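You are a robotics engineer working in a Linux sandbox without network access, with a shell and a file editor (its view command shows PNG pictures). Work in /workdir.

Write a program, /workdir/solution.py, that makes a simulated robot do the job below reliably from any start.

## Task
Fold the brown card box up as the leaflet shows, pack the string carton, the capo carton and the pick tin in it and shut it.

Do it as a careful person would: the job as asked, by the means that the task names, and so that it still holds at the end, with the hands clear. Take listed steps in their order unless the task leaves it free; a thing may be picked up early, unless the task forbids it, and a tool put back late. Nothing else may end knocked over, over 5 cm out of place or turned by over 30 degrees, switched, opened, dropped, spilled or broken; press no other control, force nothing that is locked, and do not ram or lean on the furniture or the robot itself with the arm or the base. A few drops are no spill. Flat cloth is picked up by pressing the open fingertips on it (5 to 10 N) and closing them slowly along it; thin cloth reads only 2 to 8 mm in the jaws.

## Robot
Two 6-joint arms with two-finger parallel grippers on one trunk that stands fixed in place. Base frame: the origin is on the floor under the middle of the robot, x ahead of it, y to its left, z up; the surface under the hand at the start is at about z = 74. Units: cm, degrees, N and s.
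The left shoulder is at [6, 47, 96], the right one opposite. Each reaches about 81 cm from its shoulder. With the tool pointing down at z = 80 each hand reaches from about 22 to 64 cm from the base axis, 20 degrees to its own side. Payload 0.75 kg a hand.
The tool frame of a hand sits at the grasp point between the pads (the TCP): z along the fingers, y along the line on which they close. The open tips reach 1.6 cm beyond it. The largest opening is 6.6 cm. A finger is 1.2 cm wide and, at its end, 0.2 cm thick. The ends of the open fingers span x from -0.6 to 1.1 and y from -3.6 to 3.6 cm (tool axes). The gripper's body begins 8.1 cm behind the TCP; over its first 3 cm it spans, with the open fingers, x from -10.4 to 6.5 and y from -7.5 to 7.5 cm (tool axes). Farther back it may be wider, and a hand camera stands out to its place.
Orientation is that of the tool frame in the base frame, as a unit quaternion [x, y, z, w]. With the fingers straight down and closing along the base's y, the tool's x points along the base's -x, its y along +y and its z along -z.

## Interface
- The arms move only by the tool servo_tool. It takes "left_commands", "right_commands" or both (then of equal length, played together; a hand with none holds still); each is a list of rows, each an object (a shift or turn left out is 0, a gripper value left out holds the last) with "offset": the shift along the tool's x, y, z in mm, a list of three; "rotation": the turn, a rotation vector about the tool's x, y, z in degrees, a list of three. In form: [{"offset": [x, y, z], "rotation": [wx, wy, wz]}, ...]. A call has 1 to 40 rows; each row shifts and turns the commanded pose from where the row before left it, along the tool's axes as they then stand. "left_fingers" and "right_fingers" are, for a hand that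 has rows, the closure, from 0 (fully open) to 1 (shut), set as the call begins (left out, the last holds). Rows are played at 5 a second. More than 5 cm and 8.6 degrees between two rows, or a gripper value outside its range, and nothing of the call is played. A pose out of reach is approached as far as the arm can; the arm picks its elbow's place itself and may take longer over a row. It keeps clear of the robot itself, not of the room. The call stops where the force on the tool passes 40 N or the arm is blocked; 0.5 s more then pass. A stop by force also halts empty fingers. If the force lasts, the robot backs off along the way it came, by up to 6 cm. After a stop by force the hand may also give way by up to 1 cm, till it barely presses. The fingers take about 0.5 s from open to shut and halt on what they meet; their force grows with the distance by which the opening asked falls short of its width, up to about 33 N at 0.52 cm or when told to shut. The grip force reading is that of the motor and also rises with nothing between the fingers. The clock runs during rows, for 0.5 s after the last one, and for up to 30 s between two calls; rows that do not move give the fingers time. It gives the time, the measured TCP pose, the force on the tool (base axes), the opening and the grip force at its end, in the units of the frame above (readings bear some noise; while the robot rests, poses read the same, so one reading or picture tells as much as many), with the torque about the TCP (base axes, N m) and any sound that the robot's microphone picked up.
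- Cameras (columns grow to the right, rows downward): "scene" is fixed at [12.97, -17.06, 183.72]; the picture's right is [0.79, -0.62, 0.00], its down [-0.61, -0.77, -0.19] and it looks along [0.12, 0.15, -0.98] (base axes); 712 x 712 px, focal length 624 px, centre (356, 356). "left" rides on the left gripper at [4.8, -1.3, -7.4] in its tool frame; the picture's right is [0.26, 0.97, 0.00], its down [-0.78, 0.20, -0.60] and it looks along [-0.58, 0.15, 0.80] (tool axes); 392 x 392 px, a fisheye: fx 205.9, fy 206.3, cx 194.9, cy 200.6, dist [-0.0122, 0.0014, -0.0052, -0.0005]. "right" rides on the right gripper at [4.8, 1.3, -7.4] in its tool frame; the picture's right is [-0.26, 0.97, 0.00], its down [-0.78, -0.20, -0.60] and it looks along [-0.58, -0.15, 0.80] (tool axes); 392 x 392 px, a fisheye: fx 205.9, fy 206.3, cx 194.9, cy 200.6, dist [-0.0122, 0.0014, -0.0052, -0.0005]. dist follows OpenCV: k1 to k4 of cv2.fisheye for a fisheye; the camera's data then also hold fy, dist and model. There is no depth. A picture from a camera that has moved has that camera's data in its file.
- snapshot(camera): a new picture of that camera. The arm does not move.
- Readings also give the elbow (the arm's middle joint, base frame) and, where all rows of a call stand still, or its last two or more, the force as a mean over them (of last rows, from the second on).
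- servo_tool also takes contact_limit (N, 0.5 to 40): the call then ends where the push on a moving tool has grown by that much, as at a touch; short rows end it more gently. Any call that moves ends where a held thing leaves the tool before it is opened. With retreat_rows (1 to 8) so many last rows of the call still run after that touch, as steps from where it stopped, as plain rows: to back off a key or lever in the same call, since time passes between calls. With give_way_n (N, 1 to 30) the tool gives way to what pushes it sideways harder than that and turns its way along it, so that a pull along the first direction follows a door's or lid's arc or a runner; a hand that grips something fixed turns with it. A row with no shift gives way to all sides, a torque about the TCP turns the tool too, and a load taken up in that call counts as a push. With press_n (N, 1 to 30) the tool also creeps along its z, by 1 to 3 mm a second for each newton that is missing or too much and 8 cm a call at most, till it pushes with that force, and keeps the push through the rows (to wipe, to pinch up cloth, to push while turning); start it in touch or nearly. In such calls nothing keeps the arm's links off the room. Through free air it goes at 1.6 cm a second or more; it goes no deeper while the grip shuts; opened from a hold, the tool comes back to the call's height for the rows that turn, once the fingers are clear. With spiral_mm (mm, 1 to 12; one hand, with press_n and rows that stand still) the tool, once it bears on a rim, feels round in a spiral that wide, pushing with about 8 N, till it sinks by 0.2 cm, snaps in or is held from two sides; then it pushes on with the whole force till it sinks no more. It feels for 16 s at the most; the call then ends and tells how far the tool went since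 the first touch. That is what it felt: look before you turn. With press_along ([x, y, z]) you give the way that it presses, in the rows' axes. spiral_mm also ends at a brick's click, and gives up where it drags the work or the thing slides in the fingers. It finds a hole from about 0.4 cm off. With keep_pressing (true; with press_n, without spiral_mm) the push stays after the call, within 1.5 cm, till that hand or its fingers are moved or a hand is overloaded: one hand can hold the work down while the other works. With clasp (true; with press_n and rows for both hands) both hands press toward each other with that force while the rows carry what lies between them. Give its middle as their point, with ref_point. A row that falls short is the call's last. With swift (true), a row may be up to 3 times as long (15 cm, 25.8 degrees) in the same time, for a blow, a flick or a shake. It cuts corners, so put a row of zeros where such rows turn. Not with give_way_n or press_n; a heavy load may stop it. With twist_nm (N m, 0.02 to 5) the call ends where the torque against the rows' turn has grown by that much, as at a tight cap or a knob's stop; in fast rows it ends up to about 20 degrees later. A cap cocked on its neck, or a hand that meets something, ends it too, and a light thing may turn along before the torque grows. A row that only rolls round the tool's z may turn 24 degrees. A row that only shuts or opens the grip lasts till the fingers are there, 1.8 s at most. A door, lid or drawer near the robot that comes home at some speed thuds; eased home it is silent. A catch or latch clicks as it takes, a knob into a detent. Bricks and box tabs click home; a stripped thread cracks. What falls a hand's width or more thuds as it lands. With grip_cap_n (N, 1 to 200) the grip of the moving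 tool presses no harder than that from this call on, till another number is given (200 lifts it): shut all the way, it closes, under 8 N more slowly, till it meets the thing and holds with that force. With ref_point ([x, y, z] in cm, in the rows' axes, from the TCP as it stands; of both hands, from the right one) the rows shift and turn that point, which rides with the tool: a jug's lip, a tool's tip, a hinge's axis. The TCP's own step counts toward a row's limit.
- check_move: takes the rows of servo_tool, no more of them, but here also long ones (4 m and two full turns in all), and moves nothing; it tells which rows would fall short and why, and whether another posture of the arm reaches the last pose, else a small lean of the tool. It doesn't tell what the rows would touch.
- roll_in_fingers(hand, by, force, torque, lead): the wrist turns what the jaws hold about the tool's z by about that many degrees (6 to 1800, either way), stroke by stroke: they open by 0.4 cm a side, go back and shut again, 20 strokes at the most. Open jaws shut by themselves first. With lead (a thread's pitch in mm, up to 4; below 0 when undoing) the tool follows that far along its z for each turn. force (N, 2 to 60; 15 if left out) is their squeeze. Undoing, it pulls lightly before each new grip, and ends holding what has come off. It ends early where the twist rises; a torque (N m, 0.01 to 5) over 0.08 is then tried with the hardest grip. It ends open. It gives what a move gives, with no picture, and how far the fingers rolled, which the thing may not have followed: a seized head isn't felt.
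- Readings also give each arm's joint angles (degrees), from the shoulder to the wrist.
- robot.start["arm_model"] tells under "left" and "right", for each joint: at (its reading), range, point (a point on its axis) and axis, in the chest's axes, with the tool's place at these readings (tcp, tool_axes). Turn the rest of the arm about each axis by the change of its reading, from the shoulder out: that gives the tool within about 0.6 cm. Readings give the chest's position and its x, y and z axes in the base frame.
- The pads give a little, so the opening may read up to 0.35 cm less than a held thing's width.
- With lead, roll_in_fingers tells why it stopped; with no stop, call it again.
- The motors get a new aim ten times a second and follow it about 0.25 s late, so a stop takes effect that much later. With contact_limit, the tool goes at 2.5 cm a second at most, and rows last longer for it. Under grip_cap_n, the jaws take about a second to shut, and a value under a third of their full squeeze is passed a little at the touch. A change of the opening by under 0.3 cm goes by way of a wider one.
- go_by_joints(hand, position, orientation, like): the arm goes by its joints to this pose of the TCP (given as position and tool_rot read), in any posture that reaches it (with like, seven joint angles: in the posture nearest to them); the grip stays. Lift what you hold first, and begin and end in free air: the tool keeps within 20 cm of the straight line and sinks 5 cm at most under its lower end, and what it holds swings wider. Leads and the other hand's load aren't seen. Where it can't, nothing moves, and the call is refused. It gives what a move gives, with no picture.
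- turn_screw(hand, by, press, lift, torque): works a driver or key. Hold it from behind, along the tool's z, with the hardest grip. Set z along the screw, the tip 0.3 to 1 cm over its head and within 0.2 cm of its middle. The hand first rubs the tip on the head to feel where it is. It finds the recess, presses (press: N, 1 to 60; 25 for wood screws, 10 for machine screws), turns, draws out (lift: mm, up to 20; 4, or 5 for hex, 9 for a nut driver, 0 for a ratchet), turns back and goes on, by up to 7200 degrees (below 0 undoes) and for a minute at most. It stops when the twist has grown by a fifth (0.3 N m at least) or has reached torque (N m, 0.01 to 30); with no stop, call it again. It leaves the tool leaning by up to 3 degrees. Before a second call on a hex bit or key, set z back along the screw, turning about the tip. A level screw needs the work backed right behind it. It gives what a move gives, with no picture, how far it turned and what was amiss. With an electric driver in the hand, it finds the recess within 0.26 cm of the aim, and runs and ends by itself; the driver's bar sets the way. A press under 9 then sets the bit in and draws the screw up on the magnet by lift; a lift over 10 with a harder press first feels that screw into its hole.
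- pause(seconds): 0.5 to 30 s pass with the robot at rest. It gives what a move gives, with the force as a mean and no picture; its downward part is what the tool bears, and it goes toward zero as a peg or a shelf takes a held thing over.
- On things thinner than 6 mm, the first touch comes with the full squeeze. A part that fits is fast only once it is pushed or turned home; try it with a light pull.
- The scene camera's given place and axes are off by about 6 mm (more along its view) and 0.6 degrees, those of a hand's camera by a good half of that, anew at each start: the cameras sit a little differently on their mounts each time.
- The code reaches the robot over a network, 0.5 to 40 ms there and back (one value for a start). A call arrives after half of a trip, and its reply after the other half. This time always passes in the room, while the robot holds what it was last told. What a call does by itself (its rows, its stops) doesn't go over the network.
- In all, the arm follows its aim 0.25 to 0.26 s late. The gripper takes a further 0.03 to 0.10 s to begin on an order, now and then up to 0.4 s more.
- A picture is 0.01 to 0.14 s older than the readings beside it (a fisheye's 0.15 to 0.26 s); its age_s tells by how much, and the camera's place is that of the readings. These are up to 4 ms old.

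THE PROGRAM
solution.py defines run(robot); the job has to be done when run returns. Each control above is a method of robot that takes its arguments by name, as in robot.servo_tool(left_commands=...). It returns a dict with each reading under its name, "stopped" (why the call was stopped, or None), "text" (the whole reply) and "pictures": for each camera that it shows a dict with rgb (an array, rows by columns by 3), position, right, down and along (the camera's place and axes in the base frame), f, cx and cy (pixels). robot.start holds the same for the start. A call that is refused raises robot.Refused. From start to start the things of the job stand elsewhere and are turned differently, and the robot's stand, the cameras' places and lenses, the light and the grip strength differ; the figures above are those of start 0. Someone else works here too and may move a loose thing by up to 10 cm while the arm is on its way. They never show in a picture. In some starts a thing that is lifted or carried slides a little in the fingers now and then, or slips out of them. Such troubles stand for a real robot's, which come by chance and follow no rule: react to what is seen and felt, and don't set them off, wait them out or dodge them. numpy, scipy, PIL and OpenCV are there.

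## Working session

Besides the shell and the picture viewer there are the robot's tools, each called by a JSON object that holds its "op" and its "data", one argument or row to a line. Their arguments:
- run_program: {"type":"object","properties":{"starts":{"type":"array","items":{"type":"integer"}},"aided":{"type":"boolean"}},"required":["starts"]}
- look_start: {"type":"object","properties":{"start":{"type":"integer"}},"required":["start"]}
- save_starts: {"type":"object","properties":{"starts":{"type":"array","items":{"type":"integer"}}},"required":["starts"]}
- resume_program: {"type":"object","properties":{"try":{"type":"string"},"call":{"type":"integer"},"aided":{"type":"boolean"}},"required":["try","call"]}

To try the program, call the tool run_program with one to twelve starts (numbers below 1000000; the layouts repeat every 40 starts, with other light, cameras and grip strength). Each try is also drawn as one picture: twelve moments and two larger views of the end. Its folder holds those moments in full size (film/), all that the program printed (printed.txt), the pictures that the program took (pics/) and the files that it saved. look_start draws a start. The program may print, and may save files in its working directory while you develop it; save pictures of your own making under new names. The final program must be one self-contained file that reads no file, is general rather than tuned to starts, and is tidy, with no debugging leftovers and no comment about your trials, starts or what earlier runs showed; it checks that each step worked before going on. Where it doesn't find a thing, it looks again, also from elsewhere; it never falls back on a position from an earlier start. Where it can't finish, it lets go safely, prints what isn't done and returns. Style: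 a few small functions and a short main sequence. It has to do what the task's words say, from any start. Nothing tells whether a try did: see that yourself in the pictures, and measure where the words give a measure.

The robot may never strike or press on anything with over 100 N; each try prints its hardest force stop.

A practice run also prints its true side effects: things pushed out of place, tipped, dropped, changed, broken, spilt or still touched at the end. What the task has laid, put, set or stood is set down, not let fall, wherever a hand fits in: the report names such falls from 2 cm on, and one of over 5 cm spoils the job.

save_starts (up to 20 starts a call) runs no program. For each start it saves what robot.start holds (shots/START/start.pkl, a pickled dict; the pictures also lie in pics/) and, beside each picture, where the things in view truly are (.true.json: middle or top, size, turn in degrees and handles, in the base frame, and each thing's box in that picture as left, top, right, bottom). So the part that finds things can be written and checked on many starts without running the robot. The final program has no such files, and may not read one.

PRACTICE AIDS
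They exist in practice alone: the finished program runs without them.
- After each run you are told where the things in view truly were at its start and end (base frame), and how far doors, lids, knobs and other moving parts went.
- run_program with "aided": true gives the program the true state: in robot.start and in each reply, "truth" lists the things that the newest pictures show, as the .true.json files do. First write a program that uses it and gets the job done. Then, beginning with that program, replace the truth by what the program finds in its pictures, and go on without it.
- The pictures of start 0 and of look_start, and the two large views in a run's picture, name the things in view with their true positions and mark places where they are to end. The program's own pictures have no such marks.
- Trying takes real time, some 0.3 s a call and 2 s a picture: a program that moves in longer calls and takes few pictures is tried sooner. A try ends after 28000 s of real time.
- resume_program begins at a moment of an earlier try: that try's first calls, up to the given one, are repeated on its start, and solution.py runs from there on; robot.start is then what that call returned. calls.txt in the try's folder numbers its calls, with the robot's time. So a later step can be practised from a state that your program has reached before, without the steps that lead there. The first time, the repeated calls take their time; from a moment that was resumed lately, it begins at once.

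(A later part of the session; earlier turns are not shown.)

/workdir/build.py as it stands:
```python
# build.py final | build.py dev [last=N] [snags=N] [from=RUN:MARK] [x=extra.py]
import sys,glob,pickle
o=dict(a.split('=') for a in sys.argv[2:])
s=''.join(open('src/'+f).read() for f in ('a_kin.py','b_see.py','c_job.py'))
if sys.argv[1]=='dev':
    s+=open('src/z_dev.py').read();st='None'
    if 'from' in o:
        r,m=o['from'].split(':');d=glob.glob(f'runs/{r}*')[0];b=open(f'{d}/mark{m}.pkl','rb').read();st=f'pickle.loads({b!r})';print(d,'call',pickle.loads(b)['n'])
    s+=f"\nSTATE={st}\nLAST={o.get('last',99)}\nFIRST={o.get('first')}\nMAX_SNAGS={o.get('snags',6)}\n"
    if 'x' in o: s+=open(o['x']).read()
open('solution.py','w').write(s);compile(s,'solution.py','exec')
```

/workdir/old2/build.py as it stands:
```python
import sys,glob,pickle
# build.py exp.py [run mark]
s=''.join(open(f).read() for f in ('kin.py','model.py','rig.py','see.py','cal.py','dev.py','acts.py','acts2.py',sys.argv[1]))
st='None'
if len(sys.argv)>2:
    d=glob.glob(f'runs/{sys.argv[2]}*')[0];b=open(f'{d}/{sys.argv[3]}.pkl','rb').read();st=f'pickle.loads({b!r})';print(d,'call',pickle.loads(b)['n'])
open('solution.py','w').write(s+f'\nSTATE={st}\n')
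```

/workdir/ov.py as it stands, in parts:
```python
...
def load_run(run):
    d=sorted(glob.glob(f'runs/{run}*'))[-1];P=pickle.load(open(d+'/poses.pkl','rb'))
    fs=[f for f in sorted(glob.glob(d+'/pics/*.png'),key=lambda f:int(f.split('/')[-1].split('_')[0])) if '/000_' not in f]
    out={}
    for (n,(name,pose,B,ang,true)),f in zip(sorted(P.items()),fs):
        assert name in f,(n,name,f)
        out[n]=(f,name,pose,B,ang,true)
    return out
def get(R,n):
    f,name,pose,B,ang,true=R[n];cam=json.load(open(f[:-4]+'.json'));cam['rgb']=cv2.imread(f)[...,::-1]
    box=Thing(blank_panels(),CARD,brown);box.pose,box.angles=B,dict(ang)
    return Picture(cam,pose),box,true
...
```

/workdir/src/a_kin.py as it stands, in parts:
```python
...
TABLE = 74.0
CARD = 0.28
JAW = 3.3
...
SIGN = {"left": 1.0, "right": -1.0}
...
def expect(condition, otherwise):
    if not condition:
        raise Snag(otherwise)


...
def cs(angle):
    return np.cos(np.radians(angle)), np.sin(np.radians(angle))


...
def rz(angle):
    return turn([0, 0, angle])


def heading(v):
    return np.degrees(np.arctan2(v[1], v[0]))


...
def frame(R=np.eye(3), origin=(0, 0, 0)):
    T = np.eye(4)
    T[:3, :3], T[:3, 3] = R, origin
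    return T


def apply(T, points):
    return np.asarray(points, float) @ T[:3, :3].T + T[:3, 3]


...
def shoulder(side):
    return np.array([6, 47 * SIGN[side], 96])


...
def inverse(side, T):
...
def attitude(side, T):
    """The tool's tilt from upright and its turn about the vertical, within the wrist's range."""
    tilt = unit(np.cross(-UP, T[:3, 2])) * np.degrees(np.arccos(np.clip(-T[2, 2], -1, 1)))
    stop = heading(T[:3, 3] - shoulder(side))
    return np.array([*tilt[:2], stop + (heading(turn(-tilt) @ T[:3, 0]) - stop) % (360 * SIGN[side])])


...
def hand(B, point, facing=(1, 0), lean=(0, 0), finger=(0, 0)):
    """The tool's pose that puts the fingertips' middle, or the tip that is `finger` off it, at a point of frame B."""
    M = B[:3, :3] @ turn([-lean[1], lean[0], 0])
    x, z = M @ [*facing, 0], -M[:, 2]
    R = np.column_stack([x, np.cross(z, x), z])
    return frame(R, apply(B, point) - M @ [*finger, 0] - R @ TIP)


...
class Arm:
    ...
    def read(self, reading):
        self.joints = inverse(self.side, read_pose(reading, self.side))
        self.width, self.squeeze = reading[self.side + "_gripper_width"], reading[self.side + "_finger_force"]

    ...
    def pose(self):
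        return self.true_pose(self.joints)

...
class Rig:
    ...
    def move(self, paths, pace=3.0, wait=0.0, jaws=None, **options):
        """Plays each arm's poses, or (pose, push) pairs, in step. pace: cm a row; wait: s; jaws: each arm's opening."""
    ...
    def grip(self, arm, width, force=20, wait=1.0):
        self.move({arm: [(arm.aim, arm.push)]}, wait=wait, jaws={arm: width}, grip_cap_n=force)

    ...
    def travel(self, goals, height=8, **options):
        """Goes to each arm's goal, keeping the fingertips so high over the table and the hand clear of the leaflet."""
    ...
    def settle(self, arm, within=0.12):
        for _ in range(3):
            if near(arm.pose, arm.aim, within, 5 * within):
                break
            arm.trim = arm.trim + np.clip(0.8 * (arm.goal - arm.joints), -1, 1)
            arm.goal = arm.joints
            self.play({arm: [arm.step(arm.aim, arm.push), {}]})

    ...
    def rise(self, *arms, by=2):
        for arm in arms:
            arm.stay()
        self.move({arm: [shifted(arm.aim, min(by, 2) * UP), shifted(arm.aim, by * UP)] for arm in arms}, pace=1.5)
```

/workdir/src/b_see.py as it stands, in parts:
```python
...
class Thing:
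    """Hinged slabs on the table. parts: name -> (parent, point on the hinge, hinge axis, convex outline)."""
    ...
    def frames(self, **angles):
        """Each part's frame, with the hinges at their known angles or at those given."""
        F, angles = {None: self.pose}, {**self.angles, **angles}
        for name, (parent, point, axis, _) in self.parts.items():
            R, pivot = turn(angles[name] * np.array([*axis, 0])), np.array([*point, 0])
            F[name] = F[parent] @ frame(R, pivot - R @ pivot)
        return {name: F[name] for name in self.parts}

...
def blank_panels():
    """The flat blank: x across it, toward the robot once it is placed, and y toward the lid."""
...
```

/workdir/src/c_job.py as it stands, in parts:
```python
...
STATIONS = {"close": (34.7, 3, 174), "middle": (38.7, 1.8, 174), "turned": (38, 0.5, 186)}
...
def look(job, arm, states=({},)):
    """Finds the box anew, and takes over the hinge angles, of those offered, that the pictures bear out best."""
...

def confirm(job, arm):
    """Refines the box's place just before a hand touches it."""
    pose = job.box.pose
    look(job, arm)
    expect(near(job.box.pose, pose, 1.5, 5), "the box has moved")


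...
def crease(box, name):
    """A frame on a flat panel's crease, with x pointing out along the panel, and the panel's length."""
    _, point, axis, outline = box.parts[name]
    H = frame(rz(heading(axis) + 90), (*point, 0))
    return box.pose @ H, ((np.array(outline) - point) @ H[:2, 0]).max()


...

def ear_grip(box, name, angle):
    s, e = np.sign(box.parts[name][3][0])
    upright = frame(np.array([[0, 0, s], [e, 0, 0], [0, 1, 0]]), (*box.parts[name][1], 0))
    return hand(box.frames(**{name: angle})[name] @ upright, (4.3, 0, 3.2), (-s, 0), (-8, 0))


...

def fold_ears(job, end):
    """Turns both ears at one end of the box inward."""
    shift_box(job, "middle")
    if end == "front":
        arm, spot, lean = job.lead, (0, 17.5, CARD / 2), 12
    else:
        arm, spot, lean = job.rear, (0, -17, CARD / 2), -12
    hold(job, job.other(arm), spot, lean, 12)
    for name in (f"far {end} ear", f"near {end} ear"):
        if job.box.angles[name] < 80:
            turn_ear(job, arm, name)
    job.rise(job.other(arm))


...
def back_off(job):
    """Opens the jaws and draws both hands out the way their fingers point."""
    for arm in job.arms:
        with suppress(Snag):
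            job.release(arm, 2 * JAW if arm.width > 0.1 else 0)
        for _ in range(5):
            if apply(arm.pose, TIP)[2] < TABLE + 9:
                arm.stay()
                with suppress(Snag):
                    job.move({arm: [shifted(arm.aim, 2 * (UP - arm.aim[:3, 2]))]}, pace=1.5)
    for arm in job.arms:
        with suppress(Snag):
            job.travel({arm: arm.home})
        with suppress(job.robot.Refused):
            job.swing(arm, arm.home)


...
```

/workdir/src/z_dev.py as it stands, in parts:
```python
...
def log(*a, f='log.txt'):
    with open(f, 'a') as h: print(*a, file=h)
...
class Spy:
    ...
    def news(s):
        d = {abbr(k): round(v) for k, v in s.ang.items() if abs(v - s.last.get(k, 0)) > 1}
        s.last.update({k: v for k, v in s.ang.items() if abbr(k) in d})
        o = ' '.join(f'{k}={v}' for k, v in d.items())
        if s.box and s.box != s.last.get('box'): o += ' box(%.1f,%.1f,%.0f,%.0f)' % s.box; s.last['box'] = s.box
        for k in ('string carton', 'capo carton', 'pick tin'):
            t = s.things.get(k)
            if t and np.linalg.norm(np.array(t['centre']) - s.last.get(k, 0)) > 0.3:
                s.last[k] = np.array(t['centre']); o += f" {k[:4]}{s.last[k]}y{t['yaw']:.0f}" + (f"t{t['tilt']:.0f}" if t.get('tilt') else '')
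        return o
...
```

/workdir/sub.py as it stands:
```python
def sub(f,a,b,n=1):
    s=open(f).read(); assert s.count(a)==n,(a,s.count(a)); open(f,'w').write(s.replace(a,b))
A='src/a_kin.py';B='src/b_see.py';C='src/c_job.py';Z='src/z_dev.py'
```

```bash
cd /workdir && ./L 074_start22 4 | cut -c1-220 | head -70
```

```text
--- 4 fold_ears front
178 withdraw:622 L[10.98 -27.7  24.09][10.38 -21.16 24.06] e[-0.03 -0.1  0.22] F[-5 5 1] w6.56/0  
180 LOOK shift_box:801 n=494 moved[0.   0.02 0.  ] err[-0.74  0.73  0.78] cpu1.4 
181 hold:972 R[-0.09 17.48 1.1] e[-0.09 -0.02 -0.04] F[0 1 2] w0.01/4  
182 press:330 R[-0.07 17.4  0.22] e[-0.07 -0.09 0.08] F[2 5 10] w0.01/3  
183 press:333 R[-0.08 17.4  0.21] e[-0.01 -0.  -0.01] F[1 5 20] w0.01/3  
184 turn_ear:1085 L[-13.03 -12.45  7.9][-6.48 -12.4  8.24] e[0.05 0.19 -0.13] F[13 -9 0] w6.56/0  
186 LOOK turn_ear:1086 n=412 moved[-0.02  0.04 -0.04] err[-0.76  0.77  0.74] cpu1.5 
187 turn_ear:1087 L[-12.99 -12.54  3.02][-6.44 -12.51  3.31] e[0.1  0.08 -0.03] F[-1 0 3] w6.56/0  
188 settle:327 L[-13.02 -12.54  2.89][-6.47 -12.55  3.25] e[0.06 0.07 -0.13] F[14 -9 1] w6.56/0  
189 settle:327 L[-13.26 -12.47  3.08][-6.7 -12.48  3.37] e[-0.16 0.13 0.03] F[-15 11 -4] w6.56/0  
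190 settle:327 L[-13.1 -12.64  3.02][-6.55 -12.64  3.35] e[-0.02 -0.03 -0.01] F[-15 10 -4] w6.56/0  
191 turn_ear:1089 L[-9.81 -12.74  3.25] e[-0.  -0.14 0.06] F[-14 11  0] w0.21/20  ffe=0 fs=88
193 turn_ear:1091 L[-7.75 -4.53 3.4] e[0.04 -0.01 0.11] F[9 -7 2] w0.20/20  ffe=152 box(39.2,1.2,174,0)
194 turn_ear:1093 L[-5.49 -8.4  3.52] e[0.02 -0.09 0.11] F[-14 12 -2] w0.20/20  ffe=90
195 turn_ear:1094 L[-5.54 -9.84 3.53][-5.54 -7.33 3.5] e[-0.03 -0.26 0.1] F[-10  7 -3] w2.51/0  fs=86
196 rise:338 L[-5.5 -10.04  8.46][-5.52 -7.53 8.41] e[0.03 -0.2 -0.08] F[1 0 -4] w2.51/0  
197 turn_ear:1085 L[12.8 -12.68  8.44][6.23 -12.69  8.12] e[0.06 -0.08 0.09] F[-6 6 -2] w6.58/0  
199 LOOK turn_ear:1086 n=351 moved[-0.04 -0.04  0.28] err[-0.8   0.64  1.02] cpu2.9 
200 turn_ear:1087 L[12.9 -12.93  3.55][6.33 -12.95  3.17] e[0.14 -0.32 0.16] F[-1 0 2] w6.58/0  nfe=-29 ns=88
201 settle:327 L[12.77 -12.57  3.33][6.19 -12.58  2.99] e[0.02 0.03 -0.04] F[5 -6 1] w6.58/0  
202 turn_ear:1089 L[9.55 -12.49  3.13] e[0.08 0.12 -0.06] F[5 -6 1] w0.18/20  nfe=0 ns=92
204 turn_ear:1091 L[4.01 -8.44 2.77][5.61 -7.23 2.89] e[-2.73 -3.32 -0.27] F[-2 -13  8] w2.01/21  nfe=94 ns=94 lid=2 back=-2 box(39.9,0.6,172,0)
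  SNAG 204 Snag("the near front ear isn't in the jaws") ['fold_ears:1109', 'turn_ear:1092', 'card_held:1083']
205 release:296 L[4.01 -8.57 2.74][5.59 -7.34 2.86] e[-0.02 -0.12 -0.03] F[-1 -2 1] w2.01/21  
206 release:297 L[2.29 -9.85 2.62][7.53 -5.88 3.] e[0.09 -0.02 -0.02] F[2 -2 0] w6.59/0  nfe=55 ns=87 lid=0 back=0 box(39.7,0.7,172,0)
207 back_off:1350 L[2.35 -10.05  6.39][7.61 -6.09 6.76] e[0.07 -0.01 -0.23] F[1 -1 -4] w6.59/0  
208 back_off:1350 L[2.36 -10.3  10.17][7.63 -6.35 10.5] e[0.02 -0.06 -0.23] F[2 0 -5] w6.59/0  
209 release:296 R[-0.08 17.78 0.22] e[0.02 0.01 0.02] F[2 2 7] w0.01/3  
210 release:297 R[-0.08 17.78 0.22] e[0.02 0.01 0.02] F[1 3 8] w0.01/4  
211 back_off:1350 R[-0.04 18.08 4.11] e[0.06 -0.13 -0.07] F[-4 -5 -3] w0.01/4  
212 back_off:1350 R[-0.04 18.28 8.05] e[0.03 -0.23 -0.03] F[1 1 -5] w0.01/3  
213 back_off:1350 R[0.03 18.64 12.01] e[0.11 -0.05 0.] F[1 1 -4] w0.01/3  
214 back_off:1353 L[10.6 -27.52 23.98][10.06 -20.96 23.98] e[-0.22 0.1  0.12] F[-6 3 2] w6.59/0  
216 back_off:1353 R[6.07 29.42 24.16] e[0.2 -0.03 0.3] F[-4 -4 0] w0.01/3  
219 LOOK shift_box:801 n=453 moved[ 0.6  -0.43 -1.99] err[-0.7   0.7   1.03] cpu1.5 
220 hold:972 R[-0.08 17.61 1.05] e[-0.08 0.11 -0.09] F[-1 -1 3] w0.01/3  
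221 press:330 R[0.06 17.75 0.19] e[0.06 0.24 0.06] F[4 6 15] w0.01/3  
222 press:333 R[0.08 17.75 0.19] e[0.01 -0.  -0.01] F[3 3 21] w0.01/3  
223 turn_ear:1085 L[12.68 -12.58  8.19][6.1 -12.54  7.84] e[-0.08 0.05 -0.18] F[5 -6 1] w6.59/0  
225 LOOK turn_ear:1086 n=304 moved[-0.04 -0.    0.1 ] err[-0.74  0.7   1.14] cpu2.3 
226 turn_ear:1087 L[12.68 -12.58  3.35][6.1 -12.57  3.02] e[-0.08 0.03 -0.01] F[-1 1 3] w6.59/0  nfe=56
227 turn_ear:1089 L[9.55 -12.69  2.89] e[0.08 -0.08 -0.3] F[2 -2 2] w0.00/0  nfe=55
  SNAG 227 Snag("the near front ear isn't in the jaws") ['fold_ears:1109', 'turn_ear:1090', 'card_held:1083']
228 release:296 L[9.5 -12.61  2.85] e[-0.05 0.08 -0.04] F[-2 1 3] w0.00/0  
229 release:297 L[9.53 -12.64  2.8] e[-0.02 0.05 -0.09] F[-1 0 3] w0.00/0  
230 back_off:1350 L[9.36 -12.35  6.76] e[-0.05 0.02 -0.02] F[0 -2 -5] w0.00/0  
231 back_off:1350 L[9.22 -12.08 10.64] e[-0.03 -0.01 -0.09] F[1 -2 -5] w0.00/0  
232 release:296 R[0.05 17.73 0.2] e[-0.  -0.  0.01] F[3 4 10] w0.01/3  
233 release:297 R[0.05 17.73 0.2] e[-0.  -0.  0.01] F[2 3 10] w0.01/3  
234 back_off:1350 R[0.07 17.95 4.14] e[0.02 -0.19 -0.02] F[-4 -6 -4] w0.01/3   box(39.7,0.6,172,0)
235 back_off:1350 R[0.09 18.18 8.14] e[0.03 -0.18 0.05] F[0 1 -5] w0.01/4  
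236 back_off:1350 R[0.08 18.54 12.09] e[-0.  -0.06 -0.01] F[0 1 -5] w0.01/3  
237 back_off:1353 L[11.9 -24.12 23.99] e[-0.04 0.22 0.13] F[-4 3 1] w0.00/0  
239 back_off:1353 R[5.34 29.02 23.84] e[-0.15 -0.24 -0.01] F[-3 -5 1] w0.01/3  
242 LOOK shift_box:801 n=505 moved[ 0.02 -0.03 -0.09] err[-0.73  0.77  1.05] cpu1.6 
243 hold:972 R[-0.1 17.6  1.09] e[-0.09 0.1 -0.04] F[-2 -1 3] w0.01/3  
244 press:330 R[0.05 17.56 0.23] e[0.04 0.06 0.08] F[3 5 12] w0.01/3  
245 press:333 R[0.05 17.56 0.22] e[-0.  0.  -0.01] F[2 3 20] w0.01/3  
246 turn_ear:1085 L[12.63 -12.57  8.32][6.04 -12.55  7.98] e[-0.13 0.05 -0.04] F[5 -6 1] w6.59/0  
248 LOOK turn_ear:1086 n=304 moved[-0.02  0.01  0.07] err[-0.75  0.78  1.12] cpu2.4 
249 turn_ear:1087 L[12.58 -12.44  3.4][6.  -12.47  3.06] e[-0.17 0.15 0.03] F[-1 1 3] w6.59/0  nfe=57 ns=88
250 settle:327 L[12.73 -12.61  3.31][6.15 -12.56  2.94] e[-0.04 0.02 -0.07] F[-5 4 -2] w6.59/0  
251 turn_ear:1089 L[9.52 -12.57  3.09] e[0.04 0.03 -0.1] F[-4 5 -3] w0.00/5  nfe=55
  SNAG 251 Snag("the near front ear isn't in the jaws") ['fold_ears:1109', 'turn_ear:1090', 'card_held:1083']
252 release:296 L[9.53 -12.58  3.09] e[0.01 -0.01 0.] F[-3 3 -2] w0.00/5  
253 release:297 L[9.54 -12.58  3.09] e[0.02 -0.01 0.] F[-3 3 -2] w0.00/4  
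254 back_off:1350 L[9.56 -12.25  6.98] e[0.12 0.07 -0.09] F[1 -2 -4] w0.00/5  
255 back_off:1350 L[9.46 -12.01 10.84] e[0.01 -0.05 -0.11] F[0 0 -4] w0.00/5  
256 release:296 R[0.04 17.56 0.22] e[-0.  -0.  0.01] F[-1 1 9] w0.01/3  
```

```bash
cd /workdir && ./L 074_start34 4 | cut -c1-200 | sed -n 14,28p; for d in runs/074_start{22,34,0,19,20,28,30,33,38}; do echo $d; grep "LOOK gauge" $d/brief.txt | head -2 | cut -c1-110; awk '/^--- 4/,/^--- 6/' $d/log.txt | grep "turn_ear:1089\|turn_ear:1091" | head -8| cut -c1-150 | sed -n '3,4p'; done
```

```text
199 turn_ear:1094 L[-5.28 -9.81 3.33][-5.29 -7.32 3.31] e[0.16 -0.25 -0.02] F[1 0 -3] w2.49/0  ffe=88 box(38.5,1.6,174,0)
200 rise:338 L[-5.3 -9.9  8.29][-5.32 -7.41 8.27] e[-0.02 -0.08 -0.04] F[-1 0 -4] w2.49/0  
201 turn_ear:1085 L[13.11 -12.57  8.1][6.49 -12.61  8.22] e[0.09 0.01 -0.04] F[-6 5 -2] w6.62/0  
203 LOOK turn_ear:1086 n=387 moved[0.1  0.11 0.06] err[0.16 0.08 0.33] cpu1.3 
204 turn_ear:1087 L[13.19 -12.42  3.12][6.57 -12.43  3.24] e[0.17 0.18 -0.02] F[0 1 3] w6.62/0  
205 settle:327 L[12.96 -12.7  3.05][6.34 -12.72  3.17] e[-0.06 -0.1 -0.09] F[0 1 0] w6.62/0  
206 settle:327 L[13.19 -12.88  3.09][6.57 -12.89  3.16] e[0.15 -0.26 -0.07] F[2 -2 -2] w6.62/0  
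207 settle:327 L[12.83 -12.41  3.2][6.22 -12.4  3.37] e[-0.17 0.19 0.08] F[-1 0 -4] w6.62/0  
208 turn_ear:1089 L[9.62 -12.23  3.51] e[-0.08 0.37 0.31] F[-2 1 0] w0.18/17  nfe=1 box(38.6,1.6,174,0)
210 turn_ear:1091 L[4.01 -8.44 3.2][5.57 -7.28 3.18] e[-2.97 -3.34 -0.05] F[-1 -15  9] w1.94/18  ns=94 nfe=94 box(39.2,1.1,172,0)
  SNAG 210 Snag("the near front ear isn't in the jaws") ['fold_ears:1109', 'turn_ear:1092', 'card_held:1083']
211 release:296 L[3.98 -8.51 3.2][5.53 -7.33 3.19] e[-0.04 -0.06 -0.] F[0 -1 0] w1.95/19   box(39.3,1.1,172,0)
212 release:297 L[2.16 -9.77 3.29][7.44 -5.84 3.25] e[0.01 0.05 0.08] F[4 -5 0] w6.58/0  ns=85 nfe=55
213 back_off:1350 L[2.24 -9.75 7.51][7.54 -5.85 7.49] e[-0.06 0.19 0.25] F[0 0 -4] w6.58/0  
214 back_off:1350 L[2.2 -9.64 11.66][7.5 -5.73 11.65] e[-0.2  0.32 0.18] F[0 0 -4] w6.58/0  
runs/074_start22
129 LOOK gauge:1071 n=462 moved[-0.35 -0.15  0.65] err[-0.73  0.63  0.82] fs 87.1/85.9 cpu2.2 
177 LOOK gauge:1071 n=476 moved[-0.17 -0.06 -0.19] err[-0.74  0.7   0.77] ns 93.2/91.4 cpu2.2 
202 turn_ear:1089 L[9.55 -12.49  3.13] e[0.08 0.12 -0.06] F[5 -6 1] w0.18/20  nfe=0 ns=92
204 turn_ear:1091 L[4.01 -8.44 2.77][5.61 -7.23 2.89] e[-2.73 -3.32 -0.27] F[-2 -13  8] w2.01/21  nfe=94 ns=94 lid=2 back=-2 box(39.9,0.6,172,0)
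runs/074_start34
136 LOOK gauge:1071 n=438 moved[-0.28 -0.35  0.42] err[0.21 0.05 0.34] fs 88.2/86.3 cpu2.1 
183 LOOK gauge:1071 n=489 moved[-0.27 -0.22 -0.31] err[0.17 0.06 0.26] ns 88.9/88.1 cpu2.6 
208 turn_ear:1089 L[9.62 -12.23  3.51] e[-0.08 0.37 0.31] F[-2 1 0] w0.18/17  nfe=1 box(38.6,1.6,174,0)
210 turn_ear:1091 L[4.01 -8.44 3.2][5.57 -7.28 3.18] e[-2.97 -3.34 -0.05] F[-1 -15  9] w1.94/18  ns=94 nfe=94 box(39.2,1.1,172,0)
runs/074_start0
129 LOOK gauge:1071 n=428 moved[-0.35 -0.22  0.99] err[ 0.78  0.   -0.48] fs 87.6/86.2 cpu2.2 
178 LOOK gauge:1071 n=505 moved[-0.33 -0.17 -0.28] err[ 0.77 -0.04 -0.02] ns 90.2/89.4 cpu2.1 
202 turn_ear:1089 L[9.65 -12.82  3.04] e[-0.  -0.2 -0.16] F[-1 0 3] w0.22/20  nfe=0
204 turn_ear:1091 L[7.62 -4.49 3.16] e[0.  0.03 -0.03] F[0 -1 -1] w0.22/21  nfe=152
runs/074_start19
179 LOOK gauge:1071 n=407 moved[-0.31 -0.19  1.12] err[-0.02  0.24  0.16] fs 87.6/85.9 cpu2.0 
225 LOOK gauge:1071 n=523 moved[-0.1  -0.03 -0.29] err[-0.06  0.29  0.29] ns 88.4/87.2 cpu2.5 
248 turn_ear:1089 L[9.73 -12.7  3.1] e[-0.01 -0.09 -0.1] F[1 0 4] w0.20/20  nfe=0
250 turn_ear:1091 L[7.59 -4.67 3.1] e[-0.14 -0.16 -0.15] F[2 -4 4] w0.22/20  nfe=152 ns=90
runs/074_start20
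132 LOOK gauge:1071 n=358 moved[-0.41 -0.19  0.93] err[ 0.31 -0.4  -1.28] fs 87.3/85.6 cpu2.3 
181 LOOK gauge:1071 n=485 moved[-0.05 -0.13 -0.26] err[ 0.32 -0.49 -0.68] ns 87.9/86.7 cpu2.5 
202 turn_ear:1089 L[9.82 -12.66  2.94] e[0.06 -0.04 -0.25] F[0 -2 2] w0.20/20  nfe=0
204 turn_ear:1091 L[7.7 -4.59 3.01] e[-0.05 -0.07 -0.26] F[1 -2 2] w0.20/20  ns=88 nfe=152
runs/074_start28
158 LOOK gauge:1071 n=499 moved[-0.32 -0.23  0.41] err[-0.34 -0.03 -0.28] fs 87.7/86.4 cpu2.1 
206 LOOK gauge:1071 n=523 moved[-0.1  -0.1  -0.51] err[-0.37 -0.15  0.07] ns 87.0/86.6 cpu2.8 
231 turn_ear:1089 L[9.9 -12.83  3.03] e[0.08 -0.2 -0.16] F[1 -1 3] w0.18/20  nfe=-1
233 turn_ear:1091 L[7.62 -4.57 3.25] e[-0.19 -0.05 -0.06] F[1 -4 2] w0.18/20  nfe=151
runs/074_start30
120 LOOK gauge:1071 n=421 moved[-0.28 -0.16  0.47] err[ 0.09  0.   -0.26] fs 87.1/85.9 cpu2.3 
169 LOOK gauge:1071 n=484 moved[ 0.08  0.05 -0.47] err[ 0.08 -0.07 -0.7 ] ns 87.5/86.9 cpu2.4 
196 turn_ear:1089 L[9.66 -12.48  3.19] e[-0.13 0.12 -0.01] F[1 -2 2] w0.18/19  nfe=0
198 turn_ear:1091 L[7.63 -4.82 3.16] e[-0.16 -0.3 -0.13] F[4 -8 4] w0.21/19  nfe=152 ns=90
runs/074_start33
141 LOOK gauge:1071 n=445 moved[-0.47 -0.17  1.02] err[0.44 0.08 0.25] fs 88.1/86.6 cpu2.0 
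189 LOOK gauge:1071 n=509 moved[-0.29 -0.27 -0.07] err[0.41 0.12 0.55] ns 90.2/89.9 cpu2.7 
213 turn_ear:1089 L[9.6 -12.55  3.15] e[-0.05 0.06 -0.05] F[2 0 1] w0.19/19  nfe=0
215 turn_ear:1091 L[7.51 -4.76 3.11] e[-0.13 -0.23 -0.08] F[1 -4 1] w0.21/20  ns=92 nfe=151
runs/074_start38
130 LOOK gauge:1071 n=462 moved[-0.37 -0.21  0.73] err[-0.16  0.03 -0.67] fs 90.6/89.0 cpu2.3 
177 LOOK gauge:1071 n=511 moved[-0.31 -0.14 -0.04] err[-0.15  0.05 -0.28] ns 88.8/88.2 cpu2.4 
202 turn_ear:1089 L[9.65 -12.56  3.18] e[-0.07 0.05 -0.02] F[4 -4 2] w0.20/20  nfe=0
204 turn_ear:1091 L[7.55 -4.73 3.13] e[-0.16 -0.21 -0.12] F[4 -8 4] w0.22/21  nfe=152 ns=92
```

```bash
cd /workdir && cat t24.py | head -40; cat ov.py; ls runs/074_start22/pics | head -80 | tr '\n' ' '
```

```text
import sys,re,time
from multiprocessing import Pool
exec(open('ov.py').read().split("if __name__")[0])
class J:
    def picture(s,arm=None): return s.p[1 if arm else 0]
def f(d):
    L=[re.match(r'(\d+) LOOK (\w+):\d+ n=(\d+) moved\[(.*?)\] err\[(.*?)\]',l) for l in open(d+'/log.txt')]
    L=[m for m in L if m and m[2] in('shut_lid','tuck_flap')]
    if len(L)<3: return ''
    try: R=load_run(d[5:])
    except Exception as e: return d+' ?'
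    v=lambda s:np.array(s.split(),float)
    n=int(L[2][1]);base=v(L[0][5]);moved,err=v(L[2][4]),v(L[2][5]);out=d[5:]
    if n not in R or n-1 not in R: return d+' ?'
    for flap in (None,60,54):
        j=J();a,box,true=get(R,n-1);b,_,_=get(R,n);j.p=[a,b];j.box=box;pose=box.pose
        if flap: box.angles['flap']=flap
        else: out+=' flap %.0f/%.0f lid %.0f'%(box.angles['flap'],true['flap'],true['lid'])
        look(j,1);out+=' %s'%(slide(pose,box.pose)-moved+err-base)
    return out
with Pool(4) as p: print(*filter(None,p.map(f,sorted(glob.glob('runs/07[01]*')))),sep='\n')
# ov.py run call... : overlay of the model at the time of the picture
import sys,glob,json,pickle
for f in ('src/a_kin.py','src/b_see.py','src/c_job.py'): exec(open(f).read())
np.set_printoptions(precision=2,suppress=True,linewidth=200)
def load_run(run):
    d=sorted(glob.glob(f'runs/{run}*'))[-1];P=pickle.load(open(d+'/poses.pkl','rb'))
    fs=[f for f in sorted(glob.glob(d+'/pics/*.png'),key=lambda f:int(f.split('/')[-1].split('_')[0])) if '/000_' not in f]
    out={}
    for (n,(name,pose,B,ang,true)),f in zip(sorted(P.items()),fs):
        assert name in f,(n,name,f)
        out[n]=(f,name,pose,B,ang,true)
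    return out
def get(R,n):
    f,name,pose,B,ang,true=R[n];cam=json.load(open(f[:-4]+'.json'));cam['rgb']=cv2.imread(f)[...,::-1]
    box=Thing(blank_panels(),CARD,brown);box.pose,box.angles=B,dict(ang)
    return Picture(cam,pose),box,true
def draw(p,things,size=560):
    k=size/p.rgb.shape[0];im=cv2.resize(np.ascontiguousarray(p.cam['rgb'][...,::-1]),(size,size),interpolation=cv2.INTER_CUBIC)
    for t in things:
        for u in p.pixels(t.silhouette(p.eye)[2]): cv2.circle(im,tuple(np.round((u+0.5)*k-0.5).astype(int)),1,(0,255,0),-1)
    return im
def sheet(ims,c=3):
    c=min(c,len(ims))
    while len(ims)%c: ims.append(np.zeros_like(ims[0]))
    cv2.imwrite('v/a.png',np.vstack([np.hstack(ims[i:i+c]) for i in range(0,len(ims),c)]))
if __name__=='__main__':
    R=load_run(sys.argv[1]);ims=[]
    for n in map(int,sys.argv[2:]):
        n=min(R,key=lambda k:abs(k-n));p,box,true=get(R,n);im=draw(p,[box]);cv2.putText(im,f'{n} {R[n][1]}',(4,16),0,0.55,(0,255,255),2);ims.append(im)
    sheet(ims)
000_left.json 000_left.png 000_right.json 000_right.png 000_scene.json 000_scene.png 003_scene.json 003_scene.png 005_left.json 005_left.png 008_left.json 008_left.png 010_left.json 010_left.png 013_left.json 013_left.png 015_left.json 015_left.png 018_left.json 018_left.png 020_left.json 020_left.png 023_left.json 023_left.png 026_right.json 026_right.png 029_right.json 029_right.png 031_right.json 031_right.png 034_right.json 034_right.png 036_right.json 036_right.png 039_right.json 039_right.png 041_right.json 041_right.png 044_right.json 044_right.png 046_scene.json 046_scene.png 061_scene.json 061_scene.png 062_left.json 062_left.png 063_right.json 063_right.png 066_right.json 066_right.png 082_scene.json 082_scene.png 083_left.json 083_left.png 085_scene.json 085_scene.png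 086_left.json 086_left.png 091_scene.json 091_scene.png 092_left.json 092_left.png 094_scene.json 094_scene.png 095_left.json 095_left.png 100_scene.json 100_scene.png 101_left.json 101_left.png 117_scene.json 117_scene.png 118_left.json 118_left.png 138_scene.json 138_scene.png 139_left.json 139_left.png 151_scene.json 151_scene.png 
```

```bash
cd /workdir && cat > t27.py <<'E'
import sys,re,time
from multiprocessing import Pool
exec(open('ov.py').read().split("if __name__")[0])
class J:
    def picture(s,arm=None): return s.p[1 if arm else 0]
def f(d):
    try: R=load_run(d[5:])
    except Exception as e: return d+' ?'
    t=open(d+'/log.txt').read();out=d[5:]
    for m in re.finditer(r'(\d+) LOOK turn_ear',t):
        n=int(m[1]);j=J();a,box,true=get(R,n-1);b,_,true=get(R,n);j.p=[a,b];j.box=box;pose=box.pose
        loc=apply(np.linalg.inv(pose),b.eye)
        todo=[k for k in ('far front ear','near front ear','far back ear','near back ear') if box.angles[k]<80];name=todo[0]
        look(j,1,[{name:a} for a in range(-30,101,5)])
        out+=' %s %.0f/%.0f'%(''.join(w[0] for w in name.split()),box.angles[name],true.get(name,999))
    return out
with Pool(4) as p: print(*filter(None,p.map(f,sorted(glob.glob('runs/07[34]*')))),sep='\n')
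E
time python3 t27.py
```

```text
073_start46 ffe -13/-12 nfe -27/-26 fbe -13/-11 nbe -26/-26
073_start47 ffe -12/-10 nfe -23/-23 fbe -12/-10 nbe -24/-23
073_start48 ffe -12/-9 nfe 30/-36 fbe -10/-9 nbe 20/-36
073_start49 ffe -13/-12 nfe -22/-22 fbe -13/-12 nbe -22/-22
073_start50 ffe -9/-8 nfe -25/-26 fbe -10/-8 nbe -26/-26
073_start51 ffe -12/-12 nfe -22/-22 fbe -13/-12 nbe -22/-22
073_start52 ffe -16/-14 nfe -24/-24 fbe -15/-14 nbe -24/-24
073_start53 ffe -11/-12 nfe -24/-24 fbe -13/-12 nbe -25/-24
073_start57 ffe -16/-14 nfe -30/-30 fbe -15/-14 nbe -30/-30
073_start63 ffe -10/-7 nfe -23/-22 fbe -8/-7 nbe -22/-22
074_start0 ffe -14/-12 nfe -26/-26 fbe -14/-12 nbe -26/-26
074_start19 ffe -13/-12 nfe -16/-16 fbe -13/-12 nbe -17/-16
074_start20 ffe -13/-11 nfe -14/-14 fbe -12/-11 nbe -14/-14
074_start22 ffe -14/-12 nfe -35/-35 nfe 50/55 nfe 50/55 nfe 50/55 nfe 55/55
074_start25 ffe -12/-12 nfe -18/-17 fbe -14/-12 nbe -18/-17
074_start28 ffe -15/-13 nfe -13/-13 fbe -15/-13 nbe -13/-13
074_start30 ffe -13/-12 nfe -15/-15 fbe -13/-12 nbe -15/-15
074_start32 ffe -14/-13 nfe -11/-11 fbe -14/-13 nbe -12/-11
074_start33 ffe -14/-14 nfe -28/-28 fbe -16/-14 nbe -28/-28
074_start34 ffe -14/-13 nfe -20/-20 nfe 55/54 nfe 55/54 nfe 50/54 nfe 40/54
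074_start36 ffe -11/-10 nfe -21/-21 fbe -11/-10 nbe -21/-20
074_start38 ffe -25/-26 nfe -20/-20 fbe -26/-26 nbe -20/-20
real	2m6.648s
user	4m1.348s
sys	0m0.962s
```

```bash
cd /workdir && cat > t28.py <<'E'
exec(open('ov.py').read().split("if __name__")[0])
box=Thing(blank_panels(),CARD,brown);box.angles.update({'near side':88,'far side':88})
for lead in('left','right'):
    x,y,yaw=STATIONS['middle'];box.pose=frame(np.diag([1,SIGN[lead],1]))@frame(rz(yaw),(x,y,TABLE+CARD/2))
    box.pose=box.pose@np.diag([1,1,1,1])
    print(lead,box.pose[:2,:2].ravel())
    for n in('far front ear','near front ear','far back ear','near back ear'):
        side=lead if 'front' in n else {'left':'right','right':'left'}[lead]
        print(n,side,[round(inverse(side,ear_grip(box,n,a))[5]-inverse(side,ear_grip(box,n,a))[3]*0) for a in(-30,-15,0,90,156)],[round((attitude(side,ear_grip(box,n,a))[2]-heading(ear_grip(box,n,a)[:3,3]-shoulder(side)))) for a in(-30,-15,0,90,156)], ear_grip(box,n,90)[:3,3])
E
python3 t28.py
```

```text
left [-0.99 -0.1   0.1  -0.99]
far front ear left [-85, -70, -55, 34, 100] [92, 107, 122, 217, 285] [45.77  9.41 78.98]
near front ear left [173, 159, 145, 57, -15] [349, 333, 316, 226, 166] [34.35 10.61 79.15]
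far back ear right [-70, -56, -41, 48, 114] [-106, -121, -137, -232, -299] [44.03 -7.12 78.98]
near back ear right [-170, 176, 161, 74, 4] [-9, -352, -336, -243, -182] [32.61 -5.92 79.15]
right [-0.99 -0.1  -0.1   0.99]
far front ear right [-85, -70, -55, 34, 100] [-92, -107, -122, -217, -285] [45.77 -9.41 78.98]
near front ear right [173, 159, 145, 57, -15] [-349, -333, -316, -226, -166] [ 34.35 -10.61  79.15]
far back ear left [-70, -56, -41, 48, 114] [106, 121, 137, 232, 299] [44.03  7.12 78.98]
near back ear left [-170, 176, 161, 74, 4] [9, 352, 336, 243, 182] [32.61  5.92 79.15]
```

```bash
cd /workdir && awk '/^--- 10/,/^--- 13/' runs/074_start28/log.txt | grep -v "back_off\|settle\|withdraw\|release\|find:" | cut -c1-190 | head -90
```

```text
--- 10 pack string carton
466 LOOK shift_box:801 n=505 moved[-0.02 -0.04  0.03] err[-0.43 -0.04 -0.43] cpu1.4 
465 locate string carton scene False
466 locate string carton left False
467 locate string carton right True [ 46.81 -41.46  74.88] 89 err [-0.69 -0.46] -1
468 pick:863 R[-7.61 43.21 8.5][-1.03 42.39 8.45] e[-0.04 -0.09 0.11] F[6 1 1] w6.63/0  
469 locate string carton right True [ 47.08 -41.05  74.88] 90 err [-0.42 -0.05] 0
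470 pick:865 R[-7.91 42.77 2.97][-1.33 41.98 2.94] e[-0.04 -0.13 0.09] F[-1 1 3] w6.63/0  
474 pick:867 R[-7.83 42.95 0.34][-1.25 42.15 0.33] e[0.04 0.04 -0.03] F[-1 0 3] w6.63/0  
475 pick:869 R[-6.92 42.83 0.25][-2.08 42.23 0.23] e[0.09 0.02 -0.12] F[-1 0 3] w4.87/16  
  ! 476 stopped in row 10 (right hand): the held thing left the tool; the commanded pose is now the measured one
476 pack:948 R[-1.69 38.92 6.88][-0.26 39.14 6.88] e[0. 0. 0.] F[-1 1 -1] w1.45/0   stri[ 45.7 -41.3  74.8]y-92
  SNAG 476 Slip('stopped in row 10 (right hand): the held thing left the tool; the commanded pose is now the measured one') ['pack:948', 'travel:310', 'move:289']
487 LOOK shift_box:801 n=519 moved[-0.    0.03 -0.  ] err[-0.44 -0.01 -0.43] cpu1.1 
486 locate string carton scene False
487 locate string carton left False
488 locate string carton right False
490 locate string carton scene True [ 45.28 -41.56  74.88] 90 err [-0.42 -0.26] 2
491 pick:863 R[-6.18 43.26 8.36][0.39 42.56 8.36] e[-0.16 0.07 -0.] F[6 1 2] w6.61/0  
492 locate string carton right True [ 45.3  -41.38  74.88] 87 err [-0.4  -0.08] -1
493 pick:865 R[-6.23 43.31 2.84][0.3 42.25 2.81] e[-0.18 0.11 -0.04] F[-1 1 2] w6.61/0  
496 pick:867 R[-6.2 43.18 0.48][0.33 42.12 0.42] e[-0.15 -0.03 0.09] F[-1 1 2] w6.61/0  
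497 pick:869 R[-5.13 42.94 0.31][-0.32 42.16 0.3] e[0.06 -0.12 -0.06] F[0 0 3] w4.87/16  
  ! 498 stopped in row 8 (right hand): the held thing left the tool; the commanded pose is now the measured one
498 pack:948 R[-2.25 40.  6.97][-0.35 40.1  6.96] e[0. 0. 0.] F[-2 1 0] w1.90/0   stri[ 45.4 -41.3  74.8]y-93
  SNAG 498 Slip('stopped in row 8 (right hand): the held thing left the tool; the commanded pose is now the measured one') ['pack:948', 'travel:310', 'move:289']
509 LOOK shift_box:801 n=459 moved[-0.   -0.02  0.03] err[-0.44 -0.04 -0.4 ] cpu2.1 
508 locate string carton scene False
509 locate string carton left False
510 locate string carton right False
512 locate string carton scene True [ 44.89 -41.53  74.88] 90 err [-0.51 -0.23] 3
513 pick:863 R[-5.67 43.14 8.41][0.87 42.36 8.4] e[-0.07 0.01 0.05] F[5 1 1] w6.59/0  
514 locate string carton right True [ 44.98 -41.37  74.88] 87 err [-0.42 -0.07] 0
515 pick:865 R[-5.75 43.21 2.86][0.74 42.07 2.84] e[-0.06 0.04 -0.01] F[-1 0 2] w6.59/0  
516 pick:867 R[-6.01 43.2  0.69][0.45 42.06 0.6] e[-0.32 0.03 0.29] F[0 1 8] w6.56/0  
517 pick:869 R[-4.86 43.06 0.22][-0.08 42.19 0.22] e[-0.02 0.03 -0.14] F[-5 0 4] w4.86/16  
  ! 518 stopped in row 16 (right hand): the held thing left the tool; the commanded pose is now the measured one
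518 pack:948 R[-0.24 28.85 6.68][0.93 30.33 6.68] e[0. 0. 0.] F[-4 -1 -1] w1.89/0  flap=65 stri[ 42.8 -34.3  77.4]y-53t30
  SNAG 518 Slip('stopped in row 16 (right hand): the held thing left the tool; the commanded pose is now the measured one') ['pack:948', 'travel:310', 'move:289']
529 LOOK shift_box:801 n=467 moved[ 0.01  0.02 -0.02] err[-0.43 -0.02 -0.43] cpu2.5 
528 locate string carton scene False
529 locate string carton left False
530 locate string carton right False
532 locate string carton scene True [ 42.03 -34.6   74.88] 125 err [-0.77 -0.3 ] -2
533 pick:863 R[-3.28 33.86 8.34][2.45 37.05 8.3] e[-0.12 -0.09 -0.04] F[6 0 2] w6.56/0  
534 locate string carton right True [ 42.38 -34.51  74.88] 123 err [-0.42 -0.21] -4
535 pick:865 R[-3.69 33.87 2.94][2.13 36.88 2.92] e[-0.14 -0.12 0.07] F[-1 0 2] w6.56/0  
537 pick:867 R[-3.5 34.09 0.27][2.36 37.04 0.26] e[0.08 0.07 -0.1] F[0 -1 3] w6.56/0   box(38.1,0.8,187,0)
538 pick:869 R[-2.5 34.53 0.11][1.66 36.62 0.15] e[0.22 0.07 -0.23] F[0 1 2] w4.66/16   stri[ 42.6 -34.5  77.3]y-55t29
539 pack:948 R[5.73 2.71 6.84][1.16 2.74 6.84] e[-0.06 0.12 -0.16] F[7 8 -1] w4.57/16   stri[35.  -2.3 84.1]y98t26
541 LOOK pack:949 n=425 moved[-0.02  0.13  0.04] err[-0.45  0.01 -0.38] cpu1.5 
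542 put:878 R[5.53 2.61 6.57][0.96 2.64 6.59] e[-0.25 0.03 -0.06] F[-1 0 2] w4.57/16   stri[35.1 -2.  83.8]y98t26
543 put:881 R[5.7 2.76 0.42][1.13 2.78 0.42] e[-0.08 0.17 -0.22] F[0 0 2] w4.57/16   stri[35.  -2.2 77.7]y98t26
544 put:886 R[6.25 2.95 0.21][0.79 2.95 0.2] e[0.01 0.33 -0.44] F[4 4 3] w5.46/0   stri[34.9 -2.8 75.1]y98
545 rise:338 R[6.17 2.98 9.03][0.71 2.98 9.02] e[-0.08 0.02 -0.19] F[0 -1 -5] w5.46/0  
DONE 10 pack string carton call 546 t1141 real1103
--- 11 pack capo carton
549 LOOK shift_box:801 n=455 moved[-0.02 -0.03  0.06] err[-0.47 -0.02 -0.33] cpu2.1 
548 locate capo carton scene False
549 locate capo carton left False
550 locate capo carton right True [ 37.4  -41.69  74.88] 0 err [-0.3  -0.79] 0
551 pick:863 R[4.57 39.03 8.33][5.41 45.52 8.32] e[-0.16 0.13 -0.03] F[-1 -1 3] w6.55/0  
552 locate capo carton right True [ 37.21 -40.96  74.88] 0 err [-0.49 -0.06] 0
553 pick:865 R[4.78 38.31 2.84][5.65 44.81 2.86] e[-0.05 0.16 -0.01] F[-1 1 2] w6.55/0  
555 pick:867 R[4.93 38.09 0.38][5.75 44.58 0.37] e[0.08 -0.07 0.02] F[-2 0 4] w6.55/0  
556 pick:869 R[5.22 39.37 0.2][5.68 43.27 0.2] e[0.18 -0.09 -0.16] F[-2 0 3] w3.92/15  
  ! 557 stopped in row 8 (right hand): the held thing left the tool; the commanded pose is now the measured one
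557 pack:948 R[4.49 37.93 6.6] e[0. 0. 0.] F[-7 -1 -2] w0.58/0  
  SNAG 557 Slip('stopped in row 8 (right hand): the held thing left the tool; the commanded pose is now the measured one') ['pack:948', 'travel:310', 'move:289']
568 LOOK shift_box:801 n=464 moved[ 0.01  0.01 -0.01] err[-0.46 -0.02 -0.34] cpu2.4 
567 locate capo carton scene False
568 locate capo carton left False
569 locate capo carton right True [ 37.48 -41.39  74.88] 0 err [-0.42 -0.69] 0
570 pick:863 R[4.55 38.63 8.34][5.34 45.16 8.33] e[-0.11 0.03 -0.03] F[-1 -1 2] w6.58/0  
571 locate capo carton right True [ 37.34 -40.65  74.88] -1 err [-0.56  0.05] -1
572 pick:865 R[4.56 37.82 2.81][5.4 44.35 2.82] e[-0.12 -0.04 -0.04] F[-2 0 3] w6.58/0  
576 pick:867 R[4.46 37.96 0.44][5.34 44.48 0.44] e[-0.19 0.1  0.08] F[-2 1 3] w6.58/0  
577 pick:869 R[4.72 39.26 0.36][5.26 43.12 0.36] e[-0.1  0.07 0.] F[-1 0 6] w3.90/16   capo[ 37.8 -40.6  74.8]y180
578 pack:948 R[-1.78 2.94 7.15][-5.67 2.97 7.17] e[-0.02 -0.04 0.16] F[11 11 0] w3.89/16   capo[42.  -1.7 81.3]y-83t1
580 LOOK pack:949 n=377 moved[ 0.01  0.04 -0.06] err[-0.45  0.02 -0.41] cpu1.1 
581 put:878 R[-1.89 2.91 6.75][-5.78 2.93 6.79] e[-0.13 -0.07 0.13] F[1 1 2] w3.89/16   capo[42.1 -1.7 80.9]y-83t1
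582 put:881 R[-1.9  2.91 0.98][-5.79 2.92 1.01] e[-0.13 -0.08 0.36] F[1 1 7] w3.89/16   capo[42.1 -1.7 75.2]y-83
586 put:886 R[-1.17 3.1  0.17][-6.05 3.1  0.14] e[0.08 0.1 -0.49] F[4 4 6] w4.88/0   box(38.0,0.8,187,0)
587 rise:338 R[-1.36 2.94 9.24][-6.16 2.94 9.23] e[-0.14 -0.16 0.08] F[-1 -1 -5] w4.80/0  
DONE 11 pack capo carton call 588 t1202 real1164
--- 12 pack pick tin
591 LOOK shift_box:801 n=453 moved[-0.05 -0.07  0.08] err[-0.4  -0.04 -0.33] cpu2.5 
590 locate pick tin scene False
591 locate pick tin left True [39.3  38.15 74.88] 0 err [-0.3  -0.15] 74
592 pick:863 L[-6.77 -40.25  8.36][-5.97 -33.68  8.35] e[-0.32 -0.01 0.] F[3 -1 1] w6.62/0  
```

```bash
cd /workdir && python3 - <<'E'
from sub import *
sub(C,'''def confirm(job, arm):
    """Refines the box's place just before a hand touches it."""
    pose = job.box.pose
    look(job, arm)
''','''def confirm(job, arm, states=({},)):
    """Refines the box's place just before a hand touches it."""
    pose = job.box.pose
    look(job, arm, states)
''')
s=open(C).read()
a=s.index('def ear_grip');b=s.index('def fold_ears')
s=s[:a]+'''def ear_grip(box, name, angle, above=0):
    """The grip on an ear. As it points inward its side is leaned out, which lifts its tip clear of the floor's slots."""
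    side, point, _, outline = box.parts[name]
    (s, e), turned, splay = np.sign(outline[0]), max(0, angle), min(0, angle + 20) / 14
    ear = box.frames(**{name: turned, side: 89 - 7 * cs(turned)[1]})[name]
    return hand(ear @ frame(np.array([[0, 0, s], [e, 0, 0], [0, 1, 0]]), (*point, 0)), (4.3, splay, 3.2 + above), (-s, 0), (-8, 0))


def turn_ear(job, arm, name):
    """Grips an ear from above and turns it about its crease."""
    def grips(*angles, above=0):
        return {arm: [ear_grip(box, name, angle, above) for angle in angles]}

    def card_held():
        expect(0.06 < arm.width < 0.6, f"the {name} isn't in the jaws")
    box = job.box
    job.travel({arm: ear_grip(box, name, box.angles[name], 5)}, jaws={arm: 2 * JAW}, wait=0.2)
    confirm(job, arm, [{name: a} for a in range(-50, 76, 5)])
    seen, start = box.angles[name], max(0, box.angles[name])
    job.move(grips(seen, above=5))
    job.move(grips(seen, start), pace=1.5)
    job.settle(arm)
    job.grip(arm, 0, 20)
    card_held()
    job.move(grips(*np.linspace(start, 152 if "front" in name else 156, 11)), pace=1.5, wait=6)
    card_held()
    job.move(grips(135, 120, 105, 90), pace=1.5)
    job.grip(arm, 2.5, wait=0.4)
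    job.rise(arm, by=5)
    box.angles[name] = 88


'''+s[b:]
open(C,'w').write(s)
sub(C,'''    for _ in range(5):
        try:
            return step''','''    for _ in range(8):
        try:
            return step''')
sub(Z,"for k in ('string carton', 'capo carton', 'pick tin'):","for k in ('string carton', 'capo carton', 'pick tin', 'leaflet'):")
sub(Z,"s.last.get(k, 0)) > 0.3:","s.last.get(k, 0)) > (0.09 if k == 'leaflet' else 0.3):")
E
python3 build.py dev from=074_start22:3 last=6; cat L; cat B
```

```text
runs/074_start22 call 177
#!/bin/bash
# L [run] [step]: the log of one step
d=$(ls -d runs/${1}* | tail -1)
if [ -n "$2" ]; then awk -v s="$2" '/^--- /{on=($2==s)} on' $d/log.txt; else cat $d/log.txt; fi | cut -c1-230
#!/bin/bash
for d in $(ls -d runs/0* runs/1* 2>/dev/null | tail -${1:-1}); do echo "== $d"; grep -v "^[0-9]* LOOK \(close\|raise\|gauge\)\|^\[\|held thing left" $d/brief.txt | sed 's/approached as far as the arm can: row [0-9]* //; s/ real[0-9]*//; s/moved.*err/err/; s/cpu.*//' | awk '/^DONE/{printf "%s@%s/%s ", $2, $(NF-1), $NF; d=1; next} {if(d)print ""; d=0; print}' | cut -c1-260; done
```

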